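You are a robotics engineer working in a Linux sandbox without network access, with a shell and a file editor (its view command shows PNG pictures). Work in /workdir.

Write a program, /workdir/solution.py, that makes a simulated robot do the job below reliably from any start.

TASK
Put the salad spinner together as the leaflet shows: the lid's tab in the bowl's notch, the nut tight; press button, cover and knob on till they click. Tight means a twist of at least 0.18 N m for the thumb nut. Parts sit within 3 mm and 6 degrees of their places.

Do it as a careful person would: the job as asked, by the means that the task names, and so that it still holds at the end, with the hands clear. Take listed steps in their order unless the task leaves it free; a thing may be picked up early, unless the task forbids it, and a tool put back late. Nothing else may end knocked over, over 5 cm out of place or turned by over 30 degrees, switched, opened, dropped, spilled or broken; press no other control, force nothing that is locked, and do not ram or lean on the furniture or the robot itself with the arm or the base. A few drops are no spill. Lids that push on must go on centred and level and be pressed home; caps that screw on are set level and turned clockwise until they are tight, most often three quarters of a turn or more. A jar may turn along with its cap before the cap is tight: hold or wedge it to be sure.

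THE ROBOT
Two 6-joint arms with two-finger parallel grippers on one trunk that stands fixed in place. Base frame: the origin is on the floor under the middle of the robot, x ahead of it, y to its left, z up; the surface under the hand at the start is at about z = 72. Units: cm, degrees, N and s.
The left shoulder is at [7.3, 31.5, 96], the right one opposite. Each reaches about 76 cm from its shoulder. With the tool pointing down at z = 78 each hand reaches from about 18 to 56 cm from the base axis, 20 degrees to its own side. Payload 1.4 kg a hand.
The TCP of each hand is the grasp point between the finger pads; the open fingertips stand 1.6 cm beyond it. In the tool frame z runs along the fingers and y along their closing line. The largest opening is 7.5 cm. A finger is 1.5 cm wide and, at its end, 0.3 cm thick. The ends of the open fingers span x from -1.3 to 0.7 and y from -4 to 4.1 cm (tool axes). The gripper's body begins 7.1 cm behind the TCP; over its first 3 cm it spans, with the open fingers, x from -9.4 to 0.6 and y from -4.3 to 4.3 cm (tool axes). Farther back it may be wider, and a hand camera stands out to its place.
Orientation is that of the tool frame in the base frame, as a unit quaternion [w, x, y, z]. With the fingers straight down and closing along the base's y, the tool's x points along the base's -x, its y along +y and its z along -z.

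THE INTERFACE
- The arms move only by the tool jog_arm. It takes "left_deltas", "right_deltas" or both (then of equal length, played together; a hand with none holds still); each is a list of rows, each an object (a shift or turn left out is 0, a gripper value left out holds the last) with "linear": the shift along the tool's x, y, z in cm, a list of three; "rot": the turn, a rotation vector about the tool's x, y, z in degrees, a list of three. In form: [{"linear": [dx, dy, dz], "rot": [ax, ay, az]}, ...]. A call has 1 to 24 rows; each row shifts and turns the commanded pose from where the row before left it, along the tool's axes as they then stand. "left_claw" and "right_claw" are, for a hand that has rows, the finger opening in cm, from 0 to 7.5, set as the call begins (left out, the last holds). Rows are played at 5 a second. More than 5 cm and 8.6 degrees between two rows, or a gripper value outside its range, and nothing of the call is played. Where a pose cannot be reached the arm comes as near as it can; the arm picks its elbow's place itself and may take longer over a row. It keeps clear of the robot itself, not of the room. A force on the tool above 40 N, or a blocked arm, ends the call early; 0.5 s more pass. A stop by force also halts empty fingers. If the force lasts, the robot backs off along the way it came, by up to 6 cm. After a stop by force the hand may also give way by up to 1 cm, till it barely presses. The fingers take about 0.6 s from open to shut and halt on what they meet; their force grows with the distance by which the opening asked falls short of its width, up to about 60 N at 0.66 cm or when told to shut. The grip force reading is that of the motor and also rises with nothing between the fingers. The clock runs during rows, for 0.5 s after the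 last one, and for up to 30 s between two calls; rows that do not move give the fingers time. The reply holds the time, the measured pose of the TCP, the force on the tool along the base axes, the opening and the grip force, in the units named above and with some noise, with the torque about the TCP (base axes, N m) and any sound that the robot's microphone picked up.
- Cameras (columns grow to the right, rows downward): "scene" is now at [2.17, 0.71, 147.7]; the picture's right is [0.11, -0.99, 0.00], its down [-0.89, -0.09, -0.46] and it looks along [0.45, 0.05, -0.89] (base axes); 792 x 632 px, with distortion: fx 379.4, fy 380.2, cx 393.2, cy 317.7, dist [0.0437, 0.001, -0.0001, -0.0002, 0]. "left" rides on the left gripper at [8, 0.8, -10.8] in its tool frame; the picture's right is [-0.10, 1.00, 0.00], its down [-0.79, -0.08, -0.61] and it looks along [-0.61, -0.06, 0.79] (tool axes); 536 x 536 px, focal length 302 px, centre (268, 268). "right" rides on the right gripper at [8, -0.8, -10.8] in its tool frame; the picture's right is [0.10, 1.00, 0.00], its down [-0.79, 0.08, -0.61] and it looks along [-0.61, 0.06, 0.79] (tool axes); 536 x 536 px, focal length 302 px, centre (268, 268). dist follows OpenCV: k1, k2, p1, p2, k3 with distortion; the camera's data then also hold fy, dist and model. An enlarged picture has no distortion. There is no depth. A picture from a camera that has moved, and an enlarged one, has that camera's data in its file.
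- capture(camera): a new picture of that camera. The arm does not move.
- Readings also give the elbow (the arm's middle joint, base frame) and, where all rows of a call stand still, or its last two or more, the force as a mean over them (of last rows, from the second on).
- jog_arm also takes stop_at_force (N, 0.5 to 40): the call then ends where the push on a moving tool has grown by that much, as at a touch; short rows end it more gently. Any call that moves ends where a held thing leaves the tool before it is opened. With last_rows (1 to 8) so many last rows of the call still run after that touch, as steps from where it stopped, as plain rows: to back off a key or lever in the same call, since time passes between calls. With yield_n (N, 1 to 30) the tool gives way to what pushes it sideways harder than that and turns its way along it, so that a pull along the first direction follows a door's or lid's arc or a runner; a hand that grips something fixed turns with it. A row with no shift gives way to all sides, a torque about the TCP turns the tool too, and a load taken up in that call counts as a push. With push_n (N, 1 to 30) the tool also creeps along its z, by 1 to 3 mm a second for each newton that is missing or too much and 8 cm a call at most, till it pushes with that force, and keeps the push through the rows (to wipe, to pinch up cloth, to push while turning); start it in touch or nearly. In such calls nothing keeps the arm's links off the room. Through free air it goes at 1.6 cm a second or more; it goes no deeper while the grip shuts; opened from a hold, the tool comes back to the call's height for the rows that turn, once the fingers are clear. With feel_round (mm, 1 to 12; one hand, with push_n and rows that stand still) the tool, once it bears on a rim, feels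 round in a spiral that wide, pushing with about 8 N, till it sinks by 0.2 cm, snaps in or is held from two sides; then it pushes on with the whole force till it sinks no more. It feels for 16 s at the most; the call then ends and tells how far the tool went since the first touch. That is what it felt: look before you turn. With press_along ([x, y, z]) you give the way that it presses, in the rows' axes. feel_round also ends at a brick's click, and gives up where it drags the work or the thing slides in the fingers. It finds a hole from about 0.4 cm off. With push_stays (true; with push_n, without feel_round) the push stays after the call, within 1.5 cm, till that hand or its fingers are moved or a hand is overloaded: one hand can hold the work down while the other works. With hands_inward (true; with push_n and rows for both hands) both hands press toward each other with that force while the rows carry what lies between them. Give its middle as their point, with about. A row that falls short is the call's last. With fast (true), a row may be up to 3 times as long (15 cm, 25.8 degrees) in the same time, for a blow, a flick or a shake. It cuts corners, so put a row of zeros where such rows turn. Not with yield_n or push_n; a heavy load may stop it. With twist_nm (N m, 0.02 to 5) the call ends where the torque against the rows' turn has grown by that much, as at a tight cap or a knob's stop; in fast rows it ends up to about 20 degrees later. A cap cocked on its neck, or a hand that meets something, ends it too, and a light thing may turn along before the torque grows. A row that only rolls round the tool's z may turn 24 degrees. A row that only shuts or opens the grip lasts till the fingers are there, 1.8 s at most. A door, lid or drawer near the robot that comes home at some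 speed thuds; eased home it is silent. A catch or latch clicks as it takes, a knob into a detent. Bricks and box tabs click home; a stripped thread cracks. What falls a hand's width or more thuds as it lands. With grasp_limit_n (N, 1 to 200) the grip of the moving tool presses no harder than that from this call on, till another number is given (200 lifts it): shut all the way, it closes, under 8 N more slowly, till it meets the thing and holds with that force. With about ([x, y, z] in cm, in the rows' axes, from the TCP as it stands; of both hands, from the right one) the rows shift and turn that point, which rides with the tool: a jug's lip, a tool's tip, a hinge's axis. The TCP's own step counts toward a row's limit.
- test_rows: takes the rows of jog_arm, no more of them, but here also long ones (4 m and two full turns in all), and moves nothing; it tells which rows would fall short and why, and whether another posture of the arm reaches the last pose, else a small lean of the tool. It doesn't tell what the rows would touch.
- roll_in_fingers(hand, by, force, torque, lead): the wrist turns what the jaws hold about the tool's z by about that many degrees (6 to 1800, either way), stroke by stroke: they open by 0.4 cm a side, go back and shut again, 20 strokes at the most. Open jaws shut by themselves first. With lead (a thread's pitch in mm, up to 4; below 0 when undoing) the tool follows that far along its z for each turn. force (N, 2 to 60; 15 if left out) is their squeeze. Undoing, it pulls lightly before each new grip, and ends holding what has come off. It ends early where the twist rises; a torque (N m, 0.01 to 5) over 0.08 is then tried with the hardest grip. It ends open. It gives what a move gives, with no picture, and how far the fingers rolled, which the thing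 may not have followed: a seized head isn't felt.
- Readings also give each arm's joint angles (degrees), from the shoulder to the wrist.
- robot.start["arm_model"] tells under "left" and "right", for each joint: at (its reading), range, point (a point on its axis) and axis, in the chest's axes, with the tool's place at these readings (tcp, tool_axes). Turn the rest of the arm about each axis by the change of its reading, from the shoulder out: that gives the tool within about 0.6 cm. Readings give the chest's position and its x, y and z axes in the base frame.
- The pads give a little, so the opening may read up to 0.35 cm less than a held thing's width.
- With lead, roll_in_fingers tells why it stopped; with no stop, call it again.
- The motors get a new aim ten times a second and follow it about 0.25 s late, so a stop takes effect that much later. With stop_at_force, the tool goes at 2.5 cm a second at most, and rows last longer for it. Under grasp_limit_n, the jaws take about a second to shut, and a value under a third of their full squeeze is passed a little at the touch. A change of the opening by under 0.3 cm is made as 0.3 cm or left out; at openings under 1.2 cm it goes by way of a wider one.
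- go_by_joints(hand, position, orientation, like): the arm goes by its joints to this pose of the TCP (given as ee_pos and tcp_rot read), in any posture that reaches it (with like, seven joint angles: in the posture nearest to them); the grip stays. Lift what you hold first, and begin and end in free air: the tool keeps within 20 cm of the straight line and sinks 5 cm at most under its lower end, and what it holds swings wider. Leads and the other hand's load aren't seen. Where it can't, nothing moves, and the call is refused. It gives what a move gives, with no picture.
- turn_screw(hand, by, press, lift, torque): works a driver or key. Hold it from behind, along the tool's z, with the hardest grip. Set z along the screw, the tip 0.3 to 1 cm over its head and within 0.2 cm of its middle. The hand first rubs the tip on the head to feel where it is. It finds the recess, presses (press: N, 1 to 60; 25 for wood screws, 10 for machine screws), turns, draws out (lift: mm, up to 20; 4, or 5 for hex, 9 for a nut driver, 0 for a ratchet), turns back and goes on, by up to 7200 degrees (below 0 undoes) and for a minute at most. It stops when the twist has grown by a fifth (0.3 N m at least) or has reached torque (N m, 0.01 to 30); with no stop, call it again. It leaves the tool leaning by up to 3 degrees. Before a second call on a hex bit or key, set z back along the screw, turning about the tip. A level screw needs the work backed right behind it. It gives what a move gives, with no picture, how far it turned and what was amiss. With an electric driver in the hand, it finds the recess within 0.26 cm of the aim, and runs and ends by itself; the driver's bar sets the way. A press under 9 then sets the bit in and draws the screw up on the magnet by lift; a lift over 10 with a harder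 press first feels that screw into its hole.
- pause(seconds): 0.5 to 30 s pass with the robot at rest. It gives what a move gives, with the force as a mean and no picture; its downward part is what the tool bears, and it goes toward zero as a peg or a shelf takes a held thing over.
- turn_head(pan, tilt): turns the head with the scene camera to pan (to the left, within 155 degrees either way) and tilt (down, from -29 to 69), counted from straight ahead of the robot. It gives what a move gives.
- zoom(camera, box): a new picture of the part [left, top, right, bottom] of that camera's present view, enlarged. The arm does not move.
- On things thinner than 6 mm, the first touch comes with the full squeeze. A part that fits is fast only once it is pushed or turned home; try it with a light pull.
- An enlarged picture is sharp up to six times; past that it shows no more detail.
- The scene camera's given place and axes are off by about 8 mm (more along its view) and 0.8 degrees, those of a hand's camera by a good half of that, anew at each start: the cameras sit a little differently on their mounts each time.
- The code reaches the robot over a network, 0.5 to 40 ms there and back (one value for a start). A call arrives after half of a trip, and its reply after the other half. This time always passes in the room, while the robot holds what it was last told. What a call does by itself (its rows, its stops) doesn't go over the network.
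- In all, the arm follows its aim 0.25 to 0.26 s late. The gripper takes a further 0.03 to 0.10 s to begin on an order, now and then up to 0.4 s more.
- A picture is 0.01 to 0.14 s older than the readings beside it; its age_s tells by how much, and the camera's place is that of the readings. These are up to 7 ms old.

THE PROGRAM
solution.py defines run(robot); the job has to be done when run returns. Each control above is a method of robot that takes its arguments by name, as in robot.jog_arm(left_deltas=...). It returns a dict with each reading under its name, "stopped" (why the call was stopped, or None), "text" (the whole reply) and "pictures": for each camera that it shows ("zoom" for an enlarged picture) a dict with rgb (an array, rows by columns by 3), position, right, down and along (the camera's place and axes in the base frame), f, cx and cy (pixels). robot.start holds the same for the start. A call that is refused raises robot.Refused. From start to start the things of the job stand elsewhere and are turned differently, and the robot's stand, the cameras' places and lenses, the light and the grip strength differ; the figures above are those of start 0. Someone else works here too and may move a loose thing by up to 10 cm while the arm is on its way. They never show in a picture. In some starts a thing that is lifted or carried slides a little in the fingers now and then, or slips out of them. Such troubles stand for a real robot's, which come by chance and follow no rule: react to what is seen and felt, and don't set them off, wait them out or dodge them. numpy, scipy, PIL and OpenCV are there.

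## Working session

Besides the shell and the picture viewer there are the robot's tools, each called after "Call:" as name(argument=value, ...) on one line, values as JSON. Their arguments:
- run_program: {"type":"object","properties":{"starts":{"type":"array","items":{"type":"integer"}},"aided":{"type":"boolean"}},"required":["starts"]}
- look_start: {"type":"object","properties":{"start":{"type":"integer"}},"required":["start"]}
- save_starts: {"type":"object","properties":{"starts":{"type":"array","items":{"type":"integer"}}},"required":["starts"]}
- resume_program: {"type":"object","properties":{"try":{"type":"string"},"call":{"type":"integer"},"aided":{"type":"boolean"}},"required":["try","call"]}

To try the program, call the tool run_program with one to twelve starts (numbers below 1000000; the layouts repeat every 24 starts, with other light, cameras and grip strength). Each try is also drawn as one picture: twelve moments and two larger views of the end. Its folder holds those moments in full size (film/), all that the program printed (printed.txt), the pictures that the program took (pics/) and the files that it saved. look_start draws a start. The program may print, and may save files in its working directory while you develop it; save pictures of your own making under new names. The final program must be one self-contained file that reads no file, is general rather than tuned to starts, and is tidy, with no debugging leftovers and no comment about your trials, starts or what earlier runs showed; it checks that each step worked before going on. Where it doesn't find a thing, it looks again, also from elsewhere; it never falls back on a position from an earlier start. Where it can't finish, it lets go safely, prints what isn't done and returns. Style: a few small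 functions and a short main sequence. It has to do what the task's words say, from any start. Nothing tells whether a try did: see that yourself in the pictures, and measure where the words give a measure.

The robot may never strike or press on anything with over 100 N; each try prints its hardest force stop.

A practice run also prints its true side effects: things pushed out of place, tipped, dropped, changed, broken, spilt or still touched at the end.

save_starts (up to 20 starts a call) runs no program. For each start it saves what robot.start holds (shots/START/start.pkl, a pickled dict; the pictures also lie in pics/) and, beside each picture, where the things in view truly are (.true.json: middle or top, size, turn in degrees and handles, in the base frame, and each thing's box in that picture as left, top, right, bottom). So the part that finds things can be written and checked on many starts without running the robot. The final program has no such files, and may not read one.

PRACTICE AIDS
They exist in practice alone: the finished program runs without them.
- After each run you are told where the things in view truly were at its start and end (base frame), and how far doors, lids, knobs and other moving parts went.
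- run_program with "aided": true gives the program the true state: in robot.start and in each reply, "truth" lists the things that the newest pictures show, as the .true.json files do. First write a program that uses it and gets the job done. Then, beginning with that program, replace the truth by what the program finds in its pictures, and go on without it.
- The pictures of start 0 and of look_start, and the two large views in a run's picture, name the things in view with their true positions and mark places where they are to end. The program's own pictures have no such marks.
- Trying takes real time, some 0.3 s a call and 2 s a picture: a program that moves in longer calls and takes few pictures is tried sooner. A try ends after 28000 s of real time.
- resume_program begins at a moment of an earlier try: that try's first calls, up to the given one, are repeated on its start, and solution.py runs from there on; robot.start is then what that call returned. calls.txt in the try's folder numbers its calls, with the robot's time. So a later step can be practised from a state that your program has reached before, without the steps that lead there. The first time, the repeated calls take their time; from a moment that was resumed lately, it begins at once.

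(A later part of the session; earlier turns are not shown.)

Call:
run_program(starts=[154,155,156,157,158,159,160,161,162,163,164,165])

```text
start 154: the program ran to its end; ended at 1507 s after 1143 calls; force stops 0; side effects: none; picture: runs/062_start154/film.png
truly, at the start (base frame, cm): spinner basket middle [55.0, -23.0, 76.5], turned -91.0 degrees; drive plate middle [62.7, -43.9, 75.2], turned 155.0 degrees; spinner lid middle [55.9, 19.9, 76.0], turned -89.0 degrees; bearing bush middle [36.0, 12.1, 73.1], turned 132.0 degrees; small gear middle [42.8, 18.6, 73.6], turned 121.0 degrees; large gear middle [39.8, 29.9, 74.6], turned -91.0 degrees; crank arm middle [39.1, -22.8, 74.1], turned 142.0 degrees; brake button middle [42.8, 46.0, 73.2], turned 43.0 degrees; gear cover middle [35.4, -11.5, 74.0], turned 4.0 degrees; thumb nut middle [36.2, -38.8, 73.5], turned -36.0 degrees; crank knob middle [61.8, 33.5, 74.0], turned 73.0 degrees; left drying board middle [51.5, 24.8, 72.4], turned -89.0 degrees; spinner bowl middle [55.0, -2.0, 76.9], turned -90.0 degrees; right drying board middle [50.4, -32.9, 72.4], turned -91.0 degrees
truly, at the end (base frame, cm): spinner basket middle [54.6, -2.4, 76.6], turned -72.0 degrees; spinner lid middle [54.3, -2.4, 84.4], turned -93.0 degrees; bearing bush middle [54.5, -2.4, 82.3], turned 52.0 degrees; small gear middle [54.5, -2.4, 83.9], turned 114.0 degrees; large gear middle [54.4, -5.9, 84.8], turned -88.0 degrees; crank arm middle [54.7, -8.5, 87.0], turned -84.0 degrees; brake button middle [54.8, 3.6, 83.5], turned -28.0 degrees; gear cover middle [54.4, -4.5, 83.8], turned -93.0 degrees; thumb nut middle [54.3, -5.9, 87.3], turned -9.0 degrees; crank knob middle [55.0, -11.4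, 88.3], turned -27.0 degrees; right drying board middle [50.4, -32.9, 72.4], turned -91.0 degrees
The crank: the right arm stopped (right hand): the held thing left the tool; the commanded pose is now the measured one. Trying again.
The spinner is together.

start 155: the program ran to its end; ended at 1495 s after 1179 calls; force stops 0; side effects: none; picture: runs/062_start155/film.png
truly, at the start (base frame, cm): spinner basket middle [59.7, -25.4, 76.5], turned 95.0 degrees; drive plate middle [64.4, -46.1, 75.2], turned -162.0 degrees; spinner lid middle [58.5, 20.3, 76.0], turned -88.0 degrees; bearing bush middle [37.0, 13.6, 72.7], turned -71.0 degrees; small gear middle [41.1, 18.8, 73.6], turned 97.0 degrees; large gear middle [42.7, 27.2, 74.6], turned -88.0 degrees; crank arm middle [36.9, -33.5, 74.1], turned 69.0 degrees; brake button middle [43.9, 37.5, 74.0], turned -119.0 degrees; gear cover middle [39.5, -21.0, 74.4], turned 126.0 degrees; thumb nut middle [38.5, -50.1, 73.5], turned -105.0 degrees; crank knob middle [56.0, 39.7, 73.9], turned -145.0 degrees; right drying board middle [51.7, -35.5, 72.4], turned -89.0 degrees; left drying board middle [54.0, 25.1, 72.4], turned -88.0 degrees; spinner bowl middle [55.0, -2.0, 76.9], turned -90.0 degrees
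truly, at the end (base frame, cm): spinner basket middle [54.6, -2.3, 76.6], turned 125.0 degrees; drive plate middle [54.7, -2.3, 82.1], turned -120.0 degrees; spinner lid middle [54.4, -2.4, 84.4], turned -91.0 degrees; bearing bush middle [54.6, -2.4, 82.3], turned -95.0 degrees; small gear middle [54.7, -2.3, 83.9], turned 142.0 degrees; large gear middle [54.6, -5.9, 84.8], turned -86.0 degrees; crank arm middle [54.9, -8.4, 87.0], turned -83.0 degrees; brake button middle [54.7, 3.6, 83.5], turned -156.0 degrees; gear cover middle [54.6, -4.4, 83.8], turned -90.0 degrees; thumb nut middle [54.6, -5.8, 87.3], turned -61.0 degrees; crank knob middle [55.3, -11.3, 88.3], turned 160.0 degrees; right drying board middle [51.7, -35.5, 72.4], turned -89.0 degrees
The lid: the hand cannot hold it over its place. Trying again.
The small gear: it is not where it was. Trying again.
The spinner is together.

start 156: the program ran to its end; ended at 766 s after 611 calls; force stops 0; side effects: none; picture: runs/062_start156/film.png
truly, at the start (base frame, cm): spinner basket middle [57.0, -13.0, 76.5], turned -90.0 degrees; drive plate middle [60.1, -34.6, 75.2], turned -13.0 degrees; spinner lid middle [58.5, 32.8, 76.0], turned -86.0 degrees; bearing bush middle [38.4, 27.6, 72.8], turned -114.0 degrees; small gear middle [41.8, 54.3, 73.2], turned 0.0 degrees; large gear middle [49.3, 47.9, 74.6], turned -3.0 degrees; crank arm middle [41.8, -41.1, 74.1], turned 80.0 degrees; brake button middle [43.4, 33.7, 74.0], turned 166.0 degrees; gear cover middle [36.0, 5.4, 73.6], turned 72.0 degrees; thumb nut middle [38.8, -29.6, 73.5], turned -36.0 degrees; crank knob middle [55.8, 51.0, 74.0], turned 43.0 degrees; right drying board middle [52.5, -23.0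, 72.4], turned -90.0 degrees; left drying board middle [53.9, 37.5, 72.4], turned -86.0 degrees
truly, at the end (base frame, cm): spinner basket middle [55.0, 8.0, 76.6], turned -76.0 degrees; drive plate middle [55.0, 8.0, 82.1], turned 31.0 degrees; spinner lid middle [54.8, 8.0, 84.4], turned -89.0 degrees; bearing bush middle [54.9, 8.0, 82.3], turned -148.0 degrees; small gear middle [36.4, -23.3, 72.8], turned 75.0 degrees; large gear middle [49.3, 47.9, 74.6], turned -3.0 degrees; crank arm middle [41.8, -41.2, 74.1], turned 80.0 degrees; brake button middle [43.4, 33.7, 74.0], turned 166.0 degrees; gear cover middle [36.0, 5.4, 73.6], turned 72.0 degrees; thumb nut middle [38.8, -29.6, 73.5], turned -36.0 degrees; crank knob middle [55.8, 51.0, 74.0], turned 43.0 degrees
The small gear: the fingers missed it. Trying again.
The small gear: the fingers missed it. Trying again.
The small gear: the fingers missed it. Trying again.
The small gear: the fingers missed it. Trying again.
The small gear: the fingers missed it. Trying again.
The small gear: the fingers missed it. Trying again.
The small gear: the fingers missed it. Trying again.
The small gear: the fingers missed it. Trying again.
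Stopped: no way was found to mount the small gear
Not done: small gear, large gear, button, cover, crank, nut, knob, tightening the nut

start 157: the program ran to its end; ended at 1525 s after 1222 calls; force stops 0; side effects: none; picture: runs/062_start157/film.png
truly, at the start (base frame, cm): spinner basket middle [60.2, -22.7, 76.5], turned -80.0 degrees; drive plate middle [65.5, -47.5, 75.2], turned 130.0 degrees; spinner lid middle [56.8, 20.5, 76.0], turned -90.0 degrees; bearing bush middle [41.3, 13.0, 73.5], turned -90.0 degrees; small gear middle [45.6, 33.5, 73.6], turned -163.0 degrees; large gear middle [43.6, 42.2, 74.3], turned -13.0 degrees; crank arm middle [39.8, -31.3, 74.1], turned 16.0 degrees; brake button middle [43.7, 26.7, 74.0], turned 21.0 degrees; gear cover middle [34.9, -18.1, 74.2], turned 117.0 degrees; thumb nut middle [38.0, -51.8, 73.3], turned -113.0 degrees; crank knob middle [54.0, 43.2, 73.2], turned 65.0 degrees; left drying board middle [52.5, 25.5, 72.4], turned -90.0 degrees; spinner bowl middle [55.0, -2.0, 76.9], turned -90.0 degrees; right drying board middle [52.5, -33.8, 72.4], turned -87.0 degrees
truly, at the end (base frame, cm): spinner basket middle [54.6, -2.3, 76.6], turned -58.0 degrees; spinner lid middle [54.4, -2.3, 84.4], turned -92.0 degrees; bearing bush middle [54.5, -2.3, 82.3], turned -89.0 degrees; small gear middle [54.5, -2.3, 83.9], turned -179.0 degrees; large gear middle [54.5, -5.8, 84.8], turned -103.0 degrees; crank arm middle [54.1, -8.4, 87.0], turned -99.0 degrees; brake button middle [54.7, 3.7, 83.5], turned -11.0 degrees; gear cover middle [54.5, -4.3, 83.8], turned -91.0 degrees; thumb nut middle [54.5, -5.8, 87.3], turned -115.0 degrees; crank knob middle [53.7, -11.2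, 88.3], turned 7.0 degrees
The spinner is together.

start 158: the program ran to its end; ended at 1347 s after 1076 calls; force stops 0; side effects: none; picture: runs/062_start158/film.png
truly, at the start (base frame, cm): spinner basket middle [57.0, -33.0, 76.5], turned -90.0 degrees; drive plate middle [56.7, -54.3, 75.2], turned -173.0 degrees; spinner lid middle [55.8, 13.3, 76.0], turned -88.0 degrees; bearing bush middle [46.1, 29.3, 73.5], turned 57.0 degrees; small gear middle [39.5, 9.1, 73.6], turned 77.0 degrees; large gear middle [36.5, 22.4, 74.6], turned 3.0 degrees; crank arm middle [38.3, -44.7, 74.1], turned -178.0 degrees; brake button middle [39.4, 31.3, 74.0], turned -154.0 degrees; gear cover middle [36.1, -30.7, 74.2], turned -1.0 degrees; thumb nut middle [42.0, -49.5, 73.5], turned 142.0 degrees; crank knob middle [55.4, 29.3, 74.0], turned -179.0 degrees; spinner bowl middle [55.0, -12.0, 76.9], turned -90.0 degrees; right drying board middle [52.5, -43.0, 72.4], turned -90.0 degrees; left drying board middle [51.3, 18.1, 72.4], turned -88.0 degrees
truly, at the end (base frame, cm): spinner basket middle [54.5, -12.2, 76.6], turned -62.0 degrees; spinner lid middle [54.4, -12.2, 84.4], turned -93.0 degrees; bearing bush middle [54.6, -12.2, 82.3], turned -5.0 degrees; small gear middle [54.6, -12.1, 83.9], turned 66.0 degrees; large gear middle [54.4, -15.7, 84.8], turned -10.0 degrees; crank arm middle [53.9, -18.3, 87.0], turned -102.0 degrees; brake button middle [54.9, -6.2, 83.5], turned 174.0 degrees; gear cover middle [54.5, -14.3, 83.8], turned -94.0 degrees; thumb nut middle [54.4, -15.7, 87.3], turned 167.0 degrees; crank knob middle [53.3, -21.1, 88.3], turned -163.0 degrees; right drying board middle [52.5, -43.0, 72.4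], turned -90.0 degrees
The spinner is together.

start 159: the program ran to its end; ended at 1577 s after 1193 calls; force stops 0; side effects: none; picture: runs/062_start159/film.png
truly, at the start (base frame, cm): spinner basket middle [56.8, -33.0, 76.5], turned -88.0 degrees; drive plate middle [58.7, -55.5, 75.2], turned 106.0 degrees; spinner lid middle [58.8, 11.6, 76.0], turned -89.0 degrees; bearing bush middle [39.2, 2.3, 73.2], turned 96.0 degrees; small gear middle [43.4, 10.8, 73.6], turned -89.0 degrees; large gear middle [49.3, 28.7, 74.6], turned 179.0 degrees; crank arm middle [40.5, -40.3, 74.1], turned 58.0 degrees; brake button middle [42.3, 37.4, 73.2], turned -83.0 degrees; gear cover middle [35.0, -21.8, 74.0], turned 90.0 degrees; thumb nut middle [36.2, -51.9, 72.7], turned -180.0 degrees; crank knob middle [64.5, 28.6, 74.0], turned 52.0 degrees; left drying board middle [54.5, 16.5, 72.4], turned -89.0 degrees; spinner bowl middle [55.0, -12.0, 76.9], turned -90.0 degrees; right drying board middle [52.6, -43.1, 72.4], turned -88.0 degrees
truly, at the end (base frame, cm): spinner basket middle [54.4, -12.4, 76.6], turned -63.0 degrees; spinner lid middle [54.2, -12.4, 84.4], turned -95.0 degrees; bearing bush middle [54.3, -12.5, 82.3], turned -8.0 degrees; small gear middle [54.4, -12.4, 83.9], turned -116.0 degrees; large gear middle [54.1, -16.0, 84.8], turned 78.0 degrees; crank arm middle [53.4, -18.5, 87.0], turned -107.0 degrees; brake button middle [54.9, -6.5, 83.5], turned 91.0 degrees; gear cover middle [54.2, -14.5, 83.8], turned -96.0 degrees; thumb nut middle [54.1, -15.9, 87.3], turned -148.0 degrees; crank knob middle [52.5, -21.2, 88.3], turned 177.0 degrees; right drying board middle [52.6, -43.1, 72.4], turned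 -88.0 degrees
The spinner is together.

start 160: the program ran to its end; ended at 1454 s after 1210 calls; force stops 0; side effects: none; picture: runs/062_start160/film.png
truly, at the start (base frame, cm): spinner basket middle [59.4, -21.4, 76.5], turned 8.0 degrees; drive plate middle [53.6, -41.7, 75.2], turned 85.0 degrees; spinner lid middle [55.9, 28.7, 76.0], turned -89.0 degrees; bearing bush middle [39.8, 25.0, 73.5], turned -81.0 degrees; small gear middle [37.6, 31.2, 73.6], turned 8.0 degrees; large gear middle [38.4, 37.4, 74.6], turned 43.0 degrees; crank arm middle [39.4, -23.9, 74.1], turned -172.0 degrees; brake button middle [36.8, 47.0, 74.0], turned 89.0 degrees; gear cover middle [37.7, -9.0, 74.1], turned 6.0 degrees; thumb nut middle [38.0, -38.5, 73.5], turned 55.0 degrees; crank knob middle [53.1, 47.0, 74.0], turned 34.0 degrees; right drying board middle [51.4, -29.6, 72.4], turned -89.0 degrees; left drying board middle [51.5, 33.7, 72.4], turned -89.0 degrees
truly, at the end (base frame, cm): spinner basket middle [54.7, 2.7, 76.6], turned 34.0 degrees; spinner lid middle [54.5, 2.6, 84.4], turned -91.0 degrees; bearing bush middle [54.7, 2.7, 82.3], turned -124.0 degrees; small gear middle [54.8, 2.7, 83.9], turned -55.0 degrees; large gear middle [54.7, -0.8, 84.8], turned -8.0 degrees; crank arm middle [54.2, -3.4, 87.0], turned -101.0 degrees; brake button middle [54.9, 8.6, 83.5], turned 29.0 degrees; gear cover middle [54.7, 0.6, 83.8], turned -91.0 degrees; thumb nut middle [54.7, -0.8, 87.3], turned 86.0 degrees; crank knob middle [53.6, -6.2, 88.3], turned 59.0 degrees; left drying board middle [51.5, 33.7, 72.4], turned -89.0 degrees
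The bush: it does not sit right. Trying again.
The spinner is together.

start 161: the program ran to its end; ended at 1521 s after 1175 calls; force stops 0; side effects: none; picture: runs/062_start161/film.png
truly, at the start (base frame, cm): spinner basket middle [55.7, -23.3, 76.5], turned -84.0 degrees; drive plate middle [67.4, -44.3, 75.2], turned 155.0 degrees; spinner lid middle [60.5, 24.1, 76.0], turned -88.0 degrees; bearing bush middle [45.2, 16.2, 73.5], turned -88.0 degrees; small gear middle [49.2, 40.1, 73.6], turned 11.0 degrees; large gear middle [45.5, 27.8, 74.6], turned -60.0 degrees; crank arm middle [38.1, -36.5, 74.1], turned -80.0 degrees; brake button middle [37.1, 31.0, 73.2], turned -144.0 degrees; gear cover middle [35.8, -18.5, 74.3], turned 147.0 degrees; thumb nut middle [39.1, -53.2, 73.3], turned -19.0 degrees; crank knob middle [61.0, 37.1, 74.0], turned 50.0 degrees; left drying board middle [56.0, 29.0, 72.4], turned -88.0 degrees; spinner bowl middle [55.0, -2.0, 76.9], turned -90.0 degrees; right drying board middle [52.4, -33.7, 72.4], turned -84.0 degrees
truly, at the end (base frame, cm): spinner basket middle [54.5, -2.8, 76.6], turned -52.0 degrees; drive plate middle [54.4, -2.8, 82.1], turned -148.0 degrees; spinner lid middle [54.2, -2.9, 84.4], turned -87.0 degrees; bearing bush middle [54.4, -2.8, 82.3], turned -128.0 degrees; small gear middle [54.5, -2.8, 83.9], turned -54.0 degrees; large gear middle [54.6, -6.4, 84.8], turned -91.0 degrees; crank arm middle [54.5, -9.0, 87.0], turned -93.0 degrees; brake button middle [54.0, 3.1, 83.5], turned -167.0 degrees; gear cover middle [54.5, -4.9, 83.8], turned -88.0 degrees; thumb nut middle [54.6, -6.3, 87.3], turned -3.0 degrees; crank knob middle [54.3, -11.8,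 88.3], turned -67.0 degrees
The bush: it does not sit right. Trying again.
The knob: it does not sit right. Trying again.
The spinner is together.

start 162: the program ran to its end; ended at 1448 s after 1096 calls; force stops 0; side effects: none; picture: runs/062_start162/film.png
truly, at the start (base frame, cm): spinner basket middle [57.4, -23.5, 76.5], turned -90.0 degrees; drive plate middle [64.6, -43.5, 75.2], turned 97.0 degrees; spinner lid middle [56.8, 20.5, 76.0], turned -90.0 degrees; bearing bush middle [40.7, 17.1, 73.5], turned 160.0 degrees; small gear middle [37.1, 26.0, 73.4], turned -10.0 degrees; large gear middle [41.4, 34.1, 74.6], turned 56.0 degrees; crank arm middle [36.8, -23.2, 73.9], turned 132.0 degrees; brake button middle [36.4, 11.9, 73.2], turned -6.0 degrees; gear cover middle [36.8, -5.5, 73.6], turned 164.0 degrees; thumb nut middle [36.3, -41.0, 72.7], turned -95.0 degrees; left drying board middle [52.5, 25.5, 72.4], turned -90.0 degrees; spinner bowl middle [55.0, -2.0, 76.9], turned -90.0 degrees; right drying board middle [52.9, -33.5, 72.4], turned -90.0 degrees
truly, at the end (base frame, cm): spinner basket middle [54.4, -2.3, 76.6], turned -60.0 degrees; drive plate middle [54.4, -2.3, 82.1], turned 148.0 degrees; spinner lid middle [54.3, -2.4, 84.4], turned -92.0 degrees; bearing bush middle [54.4, -2.3, 82.3], turned 114.0 degrees; small gear middle [54.4, -2.3, 83.9], turned -114.0 degrees; large gear middle [54.4, -5.8, 84.8], turned -8.0 degrees; crank arm middle [53.9, -8.4, 87.0], turned -101.0 degrees; brake button middle [54.7, 3.6, 83.5], turned -8.0 degrees; gear cover middle [54.4, -4.4, 83.8], turned -92.0 degrees; thumb nut middle [54.3, -5.8, 87.3], turned -61.0 degrees; crank knob middle [53.4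, -11.3, 88.3], turned -67.0 degrees
The cover: it does not sit right. Trying again.
The spinner is together.

start 163: the program ran to its end; ended at 1596 s after 1249 calls; force stops 0; side effects: none; picture: runs/062_start163/film.png
truly, at the start (base frame, cm): spinner basket middle [59.4, -27.2, 76.5], turned 3.0 degrees; drive plate middle [57.0, -48.0, 75.2], turned -90.0 degrees; spinner lid middle [61.1, 14.9, 76.0], turned 4.0 degrees; bearing bush middle [36.6, 29.0, 73.1], turned -94.0 degrees; small gear middle [38.6, 11.5, 73.6], turned 47.0 degrees; large gear middle [43.3, 24.3, 74.6], turned -138.0 degrees; crank arm middle [40.8, -40.7, 74.1], turned 67.0 degrees; brake button middle [41.4, 37.4, 73.2], turned -48.0 degrees; gear cover middle [36.0, -24.3, 74.2], turned -107.0 degrees; thumb nut middle [37.0, -53.5, 73.3], turned 145.0 degrees; crank knob middle [57.6, 32.2, 74.0], turned 153.0 degrees; spinner bowl middle [55.0, -7.0, 76.9], turned -90.0 degrees; left drying board middle [52.5, 20.5, 72.4], turned -90.0 degrees; right drying board middle [52.5, -38.0, 72.4], turned -90.0 degrees
truly, at the end (base frame, cm): spinner basket middle [54.7, -6.6, 76.6], turned 2.0 degrees; spinner lid middle [54.6, -6.7, 84.4], turned -103.0 degrees; bearing bush middle [54.7, -6.6, 82.3], turned 179.0 degrees; small gear middle [54.7, -6.6, 83.9], turned 35.0 degrees; large gear middle [54.1, -10.1, 84.8], turned -180.0 degrees; crank arm middle [54.3, -12.7, 87.0], turned -87.0 degrees; brake button middle [56.1, -0.9, 83.5], turned -175.0 degrees; gear cover middle [54.3, -8.7, 83.8], turned -102.0 degrees; thumb nut middle [54.0, -10.1, 87.3], turned 121.0 degrees; crank knob middle [54.4, -15.6, 88.3], turned -176.0 degrees
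The spinner is together.

start 164: the program ran to its end; ended at 1516 s after 1174 calls; force stops 0; side effects: none; picture: runs/062_start164/film.png
truly, at the start (base frame, cm): spinner basket middle [63.0, -29.5, 76.5], turned -92.0 degrees; drive plate middle [71.1, -52.3, 75.2], turned 148.0 degrees; spinner lid middle [64.4, 18.4, 76.0], turned -80.0 degrees; bearing bush middle [45.3, 6.5, 72.7], turned -85.0 degrees; small gear middle [49.2, 15.2, 73.6], turned -80.0 degrees; large gear middle [43.0, 20.1, 74.2], turned 89.0 degrees; crank arm middle [42.2, -39.0, 73.9], turned -121.0 degrees; brake button middle [49.8, 31.4, 74.0], turned 135.0 degrees; gear cover middle [42.0, -12.6, 73.6], turned -78.0 degrees; thumb nut middle [41.9, -52.1, 73.2], turned 113.0 degrees; crank knob middle [55.0, 35.3, 74.0], turned 162.0 degrees; spinner bowl middle [60.0, -7.0, 76.9], turned -90.0 degrees; right drying board middle [58.0, -39.3, 72.4], turned -92.0 degrees
truly, at the end (base frame, cm): spinner basket middle [60.0, -6.7, 76.6], turned -78.0 degrees; spinner lid middle [59.8, -6.7, 84.4], turned -104.0 degrees; small gear middle [60.0, -6.7, 83.9], turned -110.0 degrees; large gear middle [59.2, -10.1, 84.8], turned 82.0 degrees; crank arm middle [59.0, -12.7, 87.0], turned -95.0 degrees; brake button middle [61.4, -0.9, 83.5], turned 104.0 degrees; gear cover middle [59.5, -8.7, 83.8], turned -103.0 degrees; thumb nut middle [59.1, -10.1, 87.3], turned 120.0 degrees; crank knob middle [58.7, -15.6, 88.3], turned -107.0 degrees
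The drive plate: the fingers missed it. Trying again.
The spinner is together.

start 165: the program ran to its end; ended at 1452 s after 1131 calls; force stops 0; side effects: none; picture: runs/062_start165/film.png
truly, at the start (base frame, cm): spinner basket middle [57.8, -15.1, 76.5], turned 10.0 degrees; drive plate middle [55.1, -36.5, 75.2], turned 93.0 degrees; spinner lid middle [60.9, 33.5, 76.0], turned -87.0 degrees; bearing bush middle [44.8, 48.8, 73.5], turned -99.0 degrees; small gear middle [38.3, 31.6, 73.6], turned 27.0 degrees; large gear middle [42.2, 39.6, 74.6], turned -96.0 degrees; crank arm middle [41.1, -42.9, 74.1], turned 6.0 degrees; brake button middle [36.4, 20.8, 73.2], turned -27.0 degrees; gear cover middle [36.0, -5.1, 74.1], turned 56.0 degrees; thumb nut middle [39.6, -36.9, 73.5], turned 141.0 degrees; crank knob middle [58.2, 48.8, 74.0], turned 91.0 degrees; right drying board middle [51.0, -23.6, 72.4], turned -87.0 degrees; spinner bowl middle [55.0, 8.0, 76.9], turned -90.0 degrees; left drying board middle [53.0, 36.0, 72.4], turned -96.0 degrees
truly, at the end (base frame, cm): spinner basket middle [54.8, 7.7, 76.6], turned 44.0 degrees; spinner lid middle [54.5, 7.7, 84.4], turned -88.0 degrees; bearing bush middle [54.8, 7.7, 82.3], turned -152.0 degrees; small gear middle [54.8, 7.7, 83.9], turned 38.0 degrees; large gear middle [54.9, 4.2, 84.8], turned 176.0 degrees; crank arm middle [54.5, 1.6, 87.0], turned -99.0 degrees; brake button middle [54.5, 13.7, 83.5], turned 0.0 degrees; gear cover middle [54.8, 5.6, 83.8], turned -89.0 degrees; thumb nut middle [54.9, 4.2, 87.3], turned 172.0 degrees; crank knob middle [54.1, -1.2, 88.3], turned 66.0 degrees
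The button: it is not where it was. Trying again.
The spinner is together.
```

```bash
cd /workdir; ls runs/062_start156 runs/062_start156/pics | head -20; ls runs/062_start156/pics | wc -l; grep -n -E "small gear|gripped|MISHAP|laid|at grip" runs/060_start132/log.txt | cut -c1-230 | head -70
```

```text
runs/062_start156:
calls.txt
film
film.png
pics
printed.txt
solution.py

runs/062_start156/pics:
000_left.json
000_left.png
000_right.json
000_right.png
000_scene.json
000_scene.png
007_scene.json
007_scene.png
008_zoom.json
008_zoom.png
009_zoom.json
352
12:  28   10   find small gear [41.4 53.7 73.2] 0.80 (41.26 52.84 73.68 t112.4 y110.8)
53:  79  100   at grip [-0.    0.09  0.02  1.07 -1.06  0.7 ]
54:  81  103   gripped 0.59 want 0.46 [-0.2  -0.   -0.2   0.43 -0.55  0.78]
112: 139  159   at grip [-0.09 -0.05 -0.1   0.59 -0.3  -0.  ]
113: 141  162   gripped 1.48 want 1.54 [-0.12 -0.08 -0.22  0.52 -0.24  0.04]
175: 203  224   at grip [-0.08  0.05  0.07  0.71 -0.04  0.05]
176: 205  227   gripped 0.67 want 0.76 [-0.17  0.    0.03  0.73  0.2   0.21]
239: 266  281   at grip [-0.11 -0.02 -0.05  0.31  0.37 -0.02]
240: 268  284   gripped 3.07 want 3.20 [-0.17 -0.05 -0.11  0.29  0.53 -0.06]
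289: 308  319   refind small gear 0.80 (41.19 52.74 73.82 t112.5 y110.9)
291: 309  319   plan small gear left to (32.76 -8.08 73.54 t35.0 y-45.0) cost 9.82 q [ 48.79  76.71 -43.62 -16.94 -20.09  45.21] [ -54.49   38.86   38.32 -130.37   -4.47   -2.01] grip [-0.84  0.22  1.43]
292: 313  328   sight small gear 0.80 (41.73 52.07 74.00 t112.8 y113.7) [ 0.6  -0.59  0.06 -0.62  2.19 -0.58]
293: 317  332   sight small gear 0.85 (41.86 52.05 74.00 t112.7 y113.8) [ 0.13 -0.02  0.    0.1   0.26 -0.23]
297: 321  335   sight small gear 0.87 (41.93 52.33 74.09 t113.0 y113.5) [ 0.07  0.27  0.1  -0.21 -0.53  0.44]
302: 325  338   at grip [-0.06 -0.07 -0.04  0.    0.58 -0.41]
303: 327  341   gripped 2.44 want 1.76 [-0.05 -0.03 -0.17  0.1   0.51 -0.43]
304: 327  341   MISHAP small gear the fingers missed it
308: 335  350   refind small gear 0.82 (41.36 52.92 73.59 t112.3 y110.5)
310: 336  350   plan small gear left to (32.76 -8.08 73.54 t35.0 y-45.0) cost 10.47 q [ 48.74  76.6  -43.49 -17.15 -20.1   45.16] [ -54.49   38.86   38.32 -130.37   -4.47   -2.01] grip [-0.84  0.22  1.43]
311: 340  360   sight small gear 0.80 (41.80 52.04 73.90 t112.8 y113.5) [ 0.62 -0.63 -0.04 -0.75  2.37 -0.63]
312: 344  364   sight small gear 0.86 (42.00 52.19 73.89 t112.5 y113.2) [ 0.2   0.15 -0.01  0.37 -0.03 -0.28]
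316: 348  367   sight small gear 0.86 (42.04 52.37 74.20 t112.6 y113.2) [ 0.04  0.18  0.31 -0.06 -0.19  0.35]
317: 348  367   at grip [ 0.17  0.05  0.06  0.03  0.19 -0.35]
318: 350  371   gripped 2.44 want 1.76 [ 0.11 -0.01 -0.05  0.13  0.31 -0.38]
319: 350  371   MISHAP small gear the fingers missed it
323: 358  379   refind small gear 0.81 (41.26 52.89 73.60 t112.4 y110.8)
325: 359  379   plan small gear left to (32.76 -8.08 73.54 t35.0 y-45.0) cost 11.11 q [ 48.78  76.52 -43.29 -17.12 -19.99  45.18] [ -54.49   38.86   38.32 -130.37   -4.47   -2.01] grip [-0.84  0.22  1.43]
326: 363  389   sight small gear 0.80 (41.75 52.02 73.86 t112.8 y113.4) [ 0.66 -0.63 -0.08 -0.63  2.18 -0.82]
327: 367  393   sight small gear 0.85 (41.80 52.14 74.02 t112.7 y113.4) [ 0.05  0.12  0.16  0.1   0.1  -0.05]
330: 370  395   sight small gear 0.86 (41.92 52.36 74.24 t112.6 y113.1) [ 0.12  0.22  0.22  0.06 -0.34  0.18]
333: 372  397   at grip [-0.1  -0.09 -0.03  0.24  0.87 -0.22]
334: 374  401   gripped 0.00 want 1.76 [-0.47 -0.06 -0.03  0.25  1.77 -0.19]
335: 374  401   MISHAP small gear the fingers missed it
339: 382  410   refind small gear 0.13 (39.11 51.38 75.38 t107.8 y118.1)
340: 384  410   find small gear [39.  52.8 73.2] 0.81 (39.02 52.55 73.06 t113.9 y145.2)
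342: 385  410   plan small gear left to (33.39 -7.83 74.35 t115.0 y-45.0) cost 12.42 q [ 39.18  60.98 -20.5  -33.65   0.3   25.77] [-63.3   66.43 -32.45 -31.75   8.   -54.72] grip [-0.24  0.88  0.38]
343: 389  420   sight small gear 0.84 (39.03 51.50 73.90 t114.8 y147.0) [ 0.45 -0.42 -0.06 -0.15  1.84 -0.71]
344: 393  425   sight small gear 0.86 (39.14 51.48 73.70 t115.0 y147.5) [ 0.11 -0.02 -0.2   0.04  0.47 -0.2 ]
348: 397  427   sight small gear 0.88 (39.17 51.65 74.12 t114.7 y147.0) [ 0.03  0.17  0.42  0.05 -0.48  0.16]
353: 401  431   at grip [-0.11  0.05 -0.21  0.64 -0.02  0.08]
354: 403  434   gripped 2.52 want 2.60 [-0.16  0.08 -0.35  0.87  0.07  0.22]
356: 406  436 == checkpoint held small gear real 628 cpu 95
362: 415  453   laid (33.45 -8.03 74.30 t116.4 y-43.3) lowest 72.74
366: 424  466   refind small gear 0.72 (32.96 -7.90 73.90 t113.8 y-32.1)
368: 425  466   plan small gear right to (33.49 -23.00 73.56 t35.0 y-90.0) cost 6.51 q [  31.13   27.38   50.91 -112.05   24.62   23.84] [ 10.66  69.29 -19.62 -12.61   5.95 -10.38] grip [0.   0.91 0.64]
369: 430  480   sight small gear 0.77 (32.67 -7.77 73.36 t113.8 y-32.3) [-0.26  0.13 -0.61 -0.11 -0.34 -0.77]
370: 434  484   sight small gear 0.78 (32.41 -7.69 73.26 t113.6 y-32.4) [-0.26  0.08 -0.1  -0.19  0.24  0.11]
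375: 439  488   sight small gear 0.78 (32.56 -7.69 73.31 t113.9 y-32.5) [ 0.15 -0.01  0.06  0.37 -0.03  0.12]
377: 440  489   at grip [-0.11  0.   -0.09 -0.96  0.15 -0.2 ]
378: 442  492   gripped 2.52 want 2.60 [-0.2  -0.01 -0.17 -0.87  0.39 -0.23]
380: 445  494 == checkpoint held small gear real 674 cpu 102
387: 454  507   laid (33.45 -22.99 73.28 t35.9 y-89.1) lowest 72.50
391: 462  517   refind small gear 0.60 (34.57 -22.29 74.11 t4.0 y-98.3)
392: 464  517   find small gear [ 35.1 -22.8  73.2] 0.78 (35.32 -22.90 72.18 t0.1 y-10.1)
394: 464  517   plan small gear left home cost 0.17 q [-60.77  64.12 -23.67 -78.5   -5.53  -6.18] [-23.88  38.08  -1.66 -74.62  -3.4   -2.94] grip [-0.33  0.57  1.71]
395: 469  532   sight small gear 0.81 (35.48 -22.84 72.61 t0.5 y-10.2) [ 0.25 -0.01  0.21 -0.11  0.66 -0.05]
396: 473  536   sight small gear 0.86 (35.52 -22.87 72.58 t0.7 y-10.2) [ 0.04 -0.03 -0.03  0.06  0.18 -0.02]
400: 477  539   sight small gear 0.83 (35.51 -22.96 72.67 t0.4 y-10.1) [-0.01 -0.1   0.09  0.08 -0.29  0.07]
405: 481  542   at grip [ 0.    0.2  -0.21 -0.93  0.08 -0.24]
406: 483  546   gripped 2.52 want 2.60 [-0.02  0.21 -0.24 -0.78  0.14 -0.18]
408: 486  547 == checkpoint held small gear real 714 cpu 108
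434: 504  564   PECK small gear 1.55 to [-0.03 -0.03  0.91 -0.14 -1.25  1.05]
439: 506  565 == checkpoint down small gear real 740 cpu 111
443: 511  569   INSPECT small gear 0.83 (54.69 7.43 83.15 t0.3 y31.4) [0.09 0.01 0.26] yaw 0.77
444: 514  578 == checkpoint small gear real 749 cpu 113
458: 531  596   at grip [ 0.12 -0.03 -0.06  0.7  -0.82 -0.05]
459: 533  599   gripped 1.96 want 2.04 [ 0.1  -0.01 -0.07  0.79 -0.77 -0.03]
517: 585  655   at grip [-0.08 -0.02 -0.04  0.7  -0.27 -0.11]
518: 587  659   gripped 2.66 want 2.80 [-0.12 -0.01 -0.14  0.71 -0.17 -0.1 ]
567: 637  712   at grip [ 0.11  0.08 -0.06 -0.01  0.27 -0.3 ]
```

View /workdir/runs/062_start156/film.png

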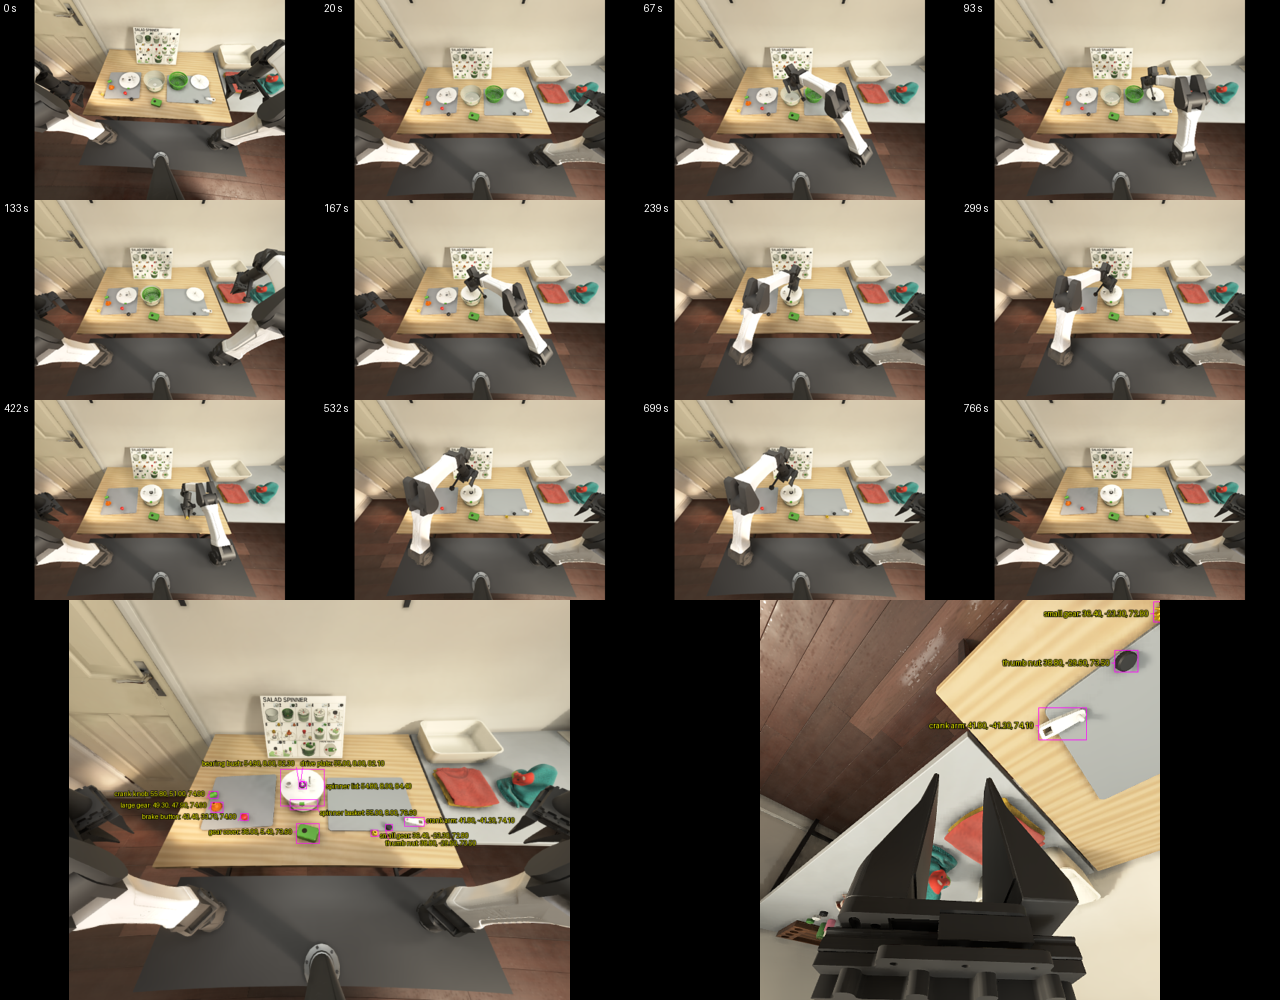

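```bash
cd /workdir && d=runs/062_start156; sed -n '395,470p' $d/calls.txt | cut -c1-170; ls $d/pics | grep png | tail -70 | tr '\n' ' '
```

```text
395 443.4 s jog_arm
396 448.8 s jog_arm
397 453.1 s jog_arm
398 453.8 s go_by_joints
399 453.8 s zoom
400 456.9 s jog_arm
401 458.0 s jog_arm
402 458.8 s go_by_joints
403 458.8 s zoom
404 459.9 s go_by_joints
405 460.6 s go_by_joints
406 460.7 s zoom
407 461.7 s go_by_joints
408 462.4 s go_by_joints
409 463.2 s go_by_joints
410 463.9 s go_by_joints
411 464.7 s go_by_joints
412 467.4 s jog_arm
413 468.1 s go_by_joints
414 469.6 s jog_arm
415 470.4 s go_by_joints
416 471.1 s go_by_joints
417 476.5 s jog_arm
418 480.8 s jog_arm
419 481.6 s go_by_joints
420 481.6 s zoom
421 482.5 s zoom
422 484.9 s jog_arm
423 490.2 s jog_arm
424 494.6 s jog_arm
425 495.3 s go_by_joints
426 495.3 s zoom
427 498.1 s jog_arm
428 498.9 s jog_arm
429 499.6 s go_by_joints
430 499.6 s zoom
431 500.8 s go_by_joints
432 501.5 s go_by_joints
433 502.3 s go_by_joints
434 502.3 s zoom
435 503.5 s go_by_joints
436 504.2 s go_by_joints
437 505.0 s go_by_joints
438 505.7 s go_by_joints
439 506.5 s go_by_joints
440 509.4 s jog_arm
441 510.1 s go_by_joints
442 511.6 s jog_arm
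443 512.4 s go_by_joints
444 513.1 s go_by_joints
445 518.5 s jog_arm
446 522.8 s jog_arm
447 523.6 s go_by_joints
448 523.6 s zoom
449 524.3 s zoom
450 526.5 s jog_arm
451 531.8 s jog_arm
452 536.1 s jog_arm
453 536.9 s go_by_joints
454 536.9 s zoom
455 539.8 s jog_arm
456 540.5 s jog_arm
457 541.2 s go_by_joints
458 541.2 s zoom
459 542.4 s go_by_joints
460 543.2 s go_by_joints
461 543.2 s zoom
462 544.4 s go_by_joints
463 545.1 s go_by_joints
464 545.8 s go_by_joints
465 546.6 s go_by_joints
466 547.3 s go_by_joints
467 550.0 s jog_arm
468 550.8 s go_by_joints
469 552.3 s jog_arm
470 553.0 s go_by_joints
318_zoom.png 320_zoom.png 326_zoom.png 331_zoom.png 336_zoom.png 341_zoom.png 342_zoom.png 343_zoom.png 344_zoom.png 345_zoom.png 346_zoom.png 347_zoom.png 348_zoom.png 349_zoom.png 350_zoom.png 355_zoom.png 359_zoom.png 362_zoom.png 369_zoom.png 389_zoom.png 390_zoom.png 391_zoom.png 396_zoom.png 401_zoom.png 405_zoom.png 411_zoom.png 428_zoom.png 429_zoom.png 430_zoom.png 431_zoom.png 432_zoom.png 433_zoom.png 439_zoom.png 443_zoom.png 446_zoom.png 461_zoom.png 462_zoom.png 467_zoom.png 471_zoom.png 476_zoom.png 490_zoom.png 491_zoom.png 497_zoom.png 501_zoom.png 504_zoom.png 519_zoom.png 520_zoom.png 525_zoom.png 529_zoom.png 532_zoom.png 547_zoom.png 548_zoom.png 553_zoom.png 557_zoom.png 561_zoom.png 575_zoom.png 576_zoom.png 582_zoom.png 586_zoom.png 590_zoom.png 604_zoom.png 605_zoom.png 611_zoom.png 615_zoom.png 619_zoom.png 633_zoom.png 634_zoom.png 640_zoom.png 644_zoom.png 647_zoom.png 
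```

```bash
cd /workdir && cat > sheet.py <<'E'
# sheet.py DIR cols size n n n ... : contact sheet of a try's own pictures
import sys,cv2,glob,numpy as np
d,cols,size=sys.argv[1],int(sys.argv[2]),int(sys.argv[3]); ims=[]
for n in sys.argv[4:]:
    f=glob.glob('runs/%s/pics/%03d_*.png'%(d,int(n)))[0]; im=cv2.resize(cv2.imread(f),(size,size),interpolation=cv2.INTER_AREA)
    cv2.putText(im,n,(4,18),0,0.6,(0,0,255),2); ims.append(im)
while len(ims)%cols: ims.append(ims[0]*0)
cv2.imwrite('v/a.png',np.vstack([np.hstack(ims[k:k+cols]) for k in range(0,len(ims),cols)]))
E
python sheet.py 062_start156 4 320 429 430 431 433 439 443 446 462 467 471 476 504
```

```text
(no output)
```

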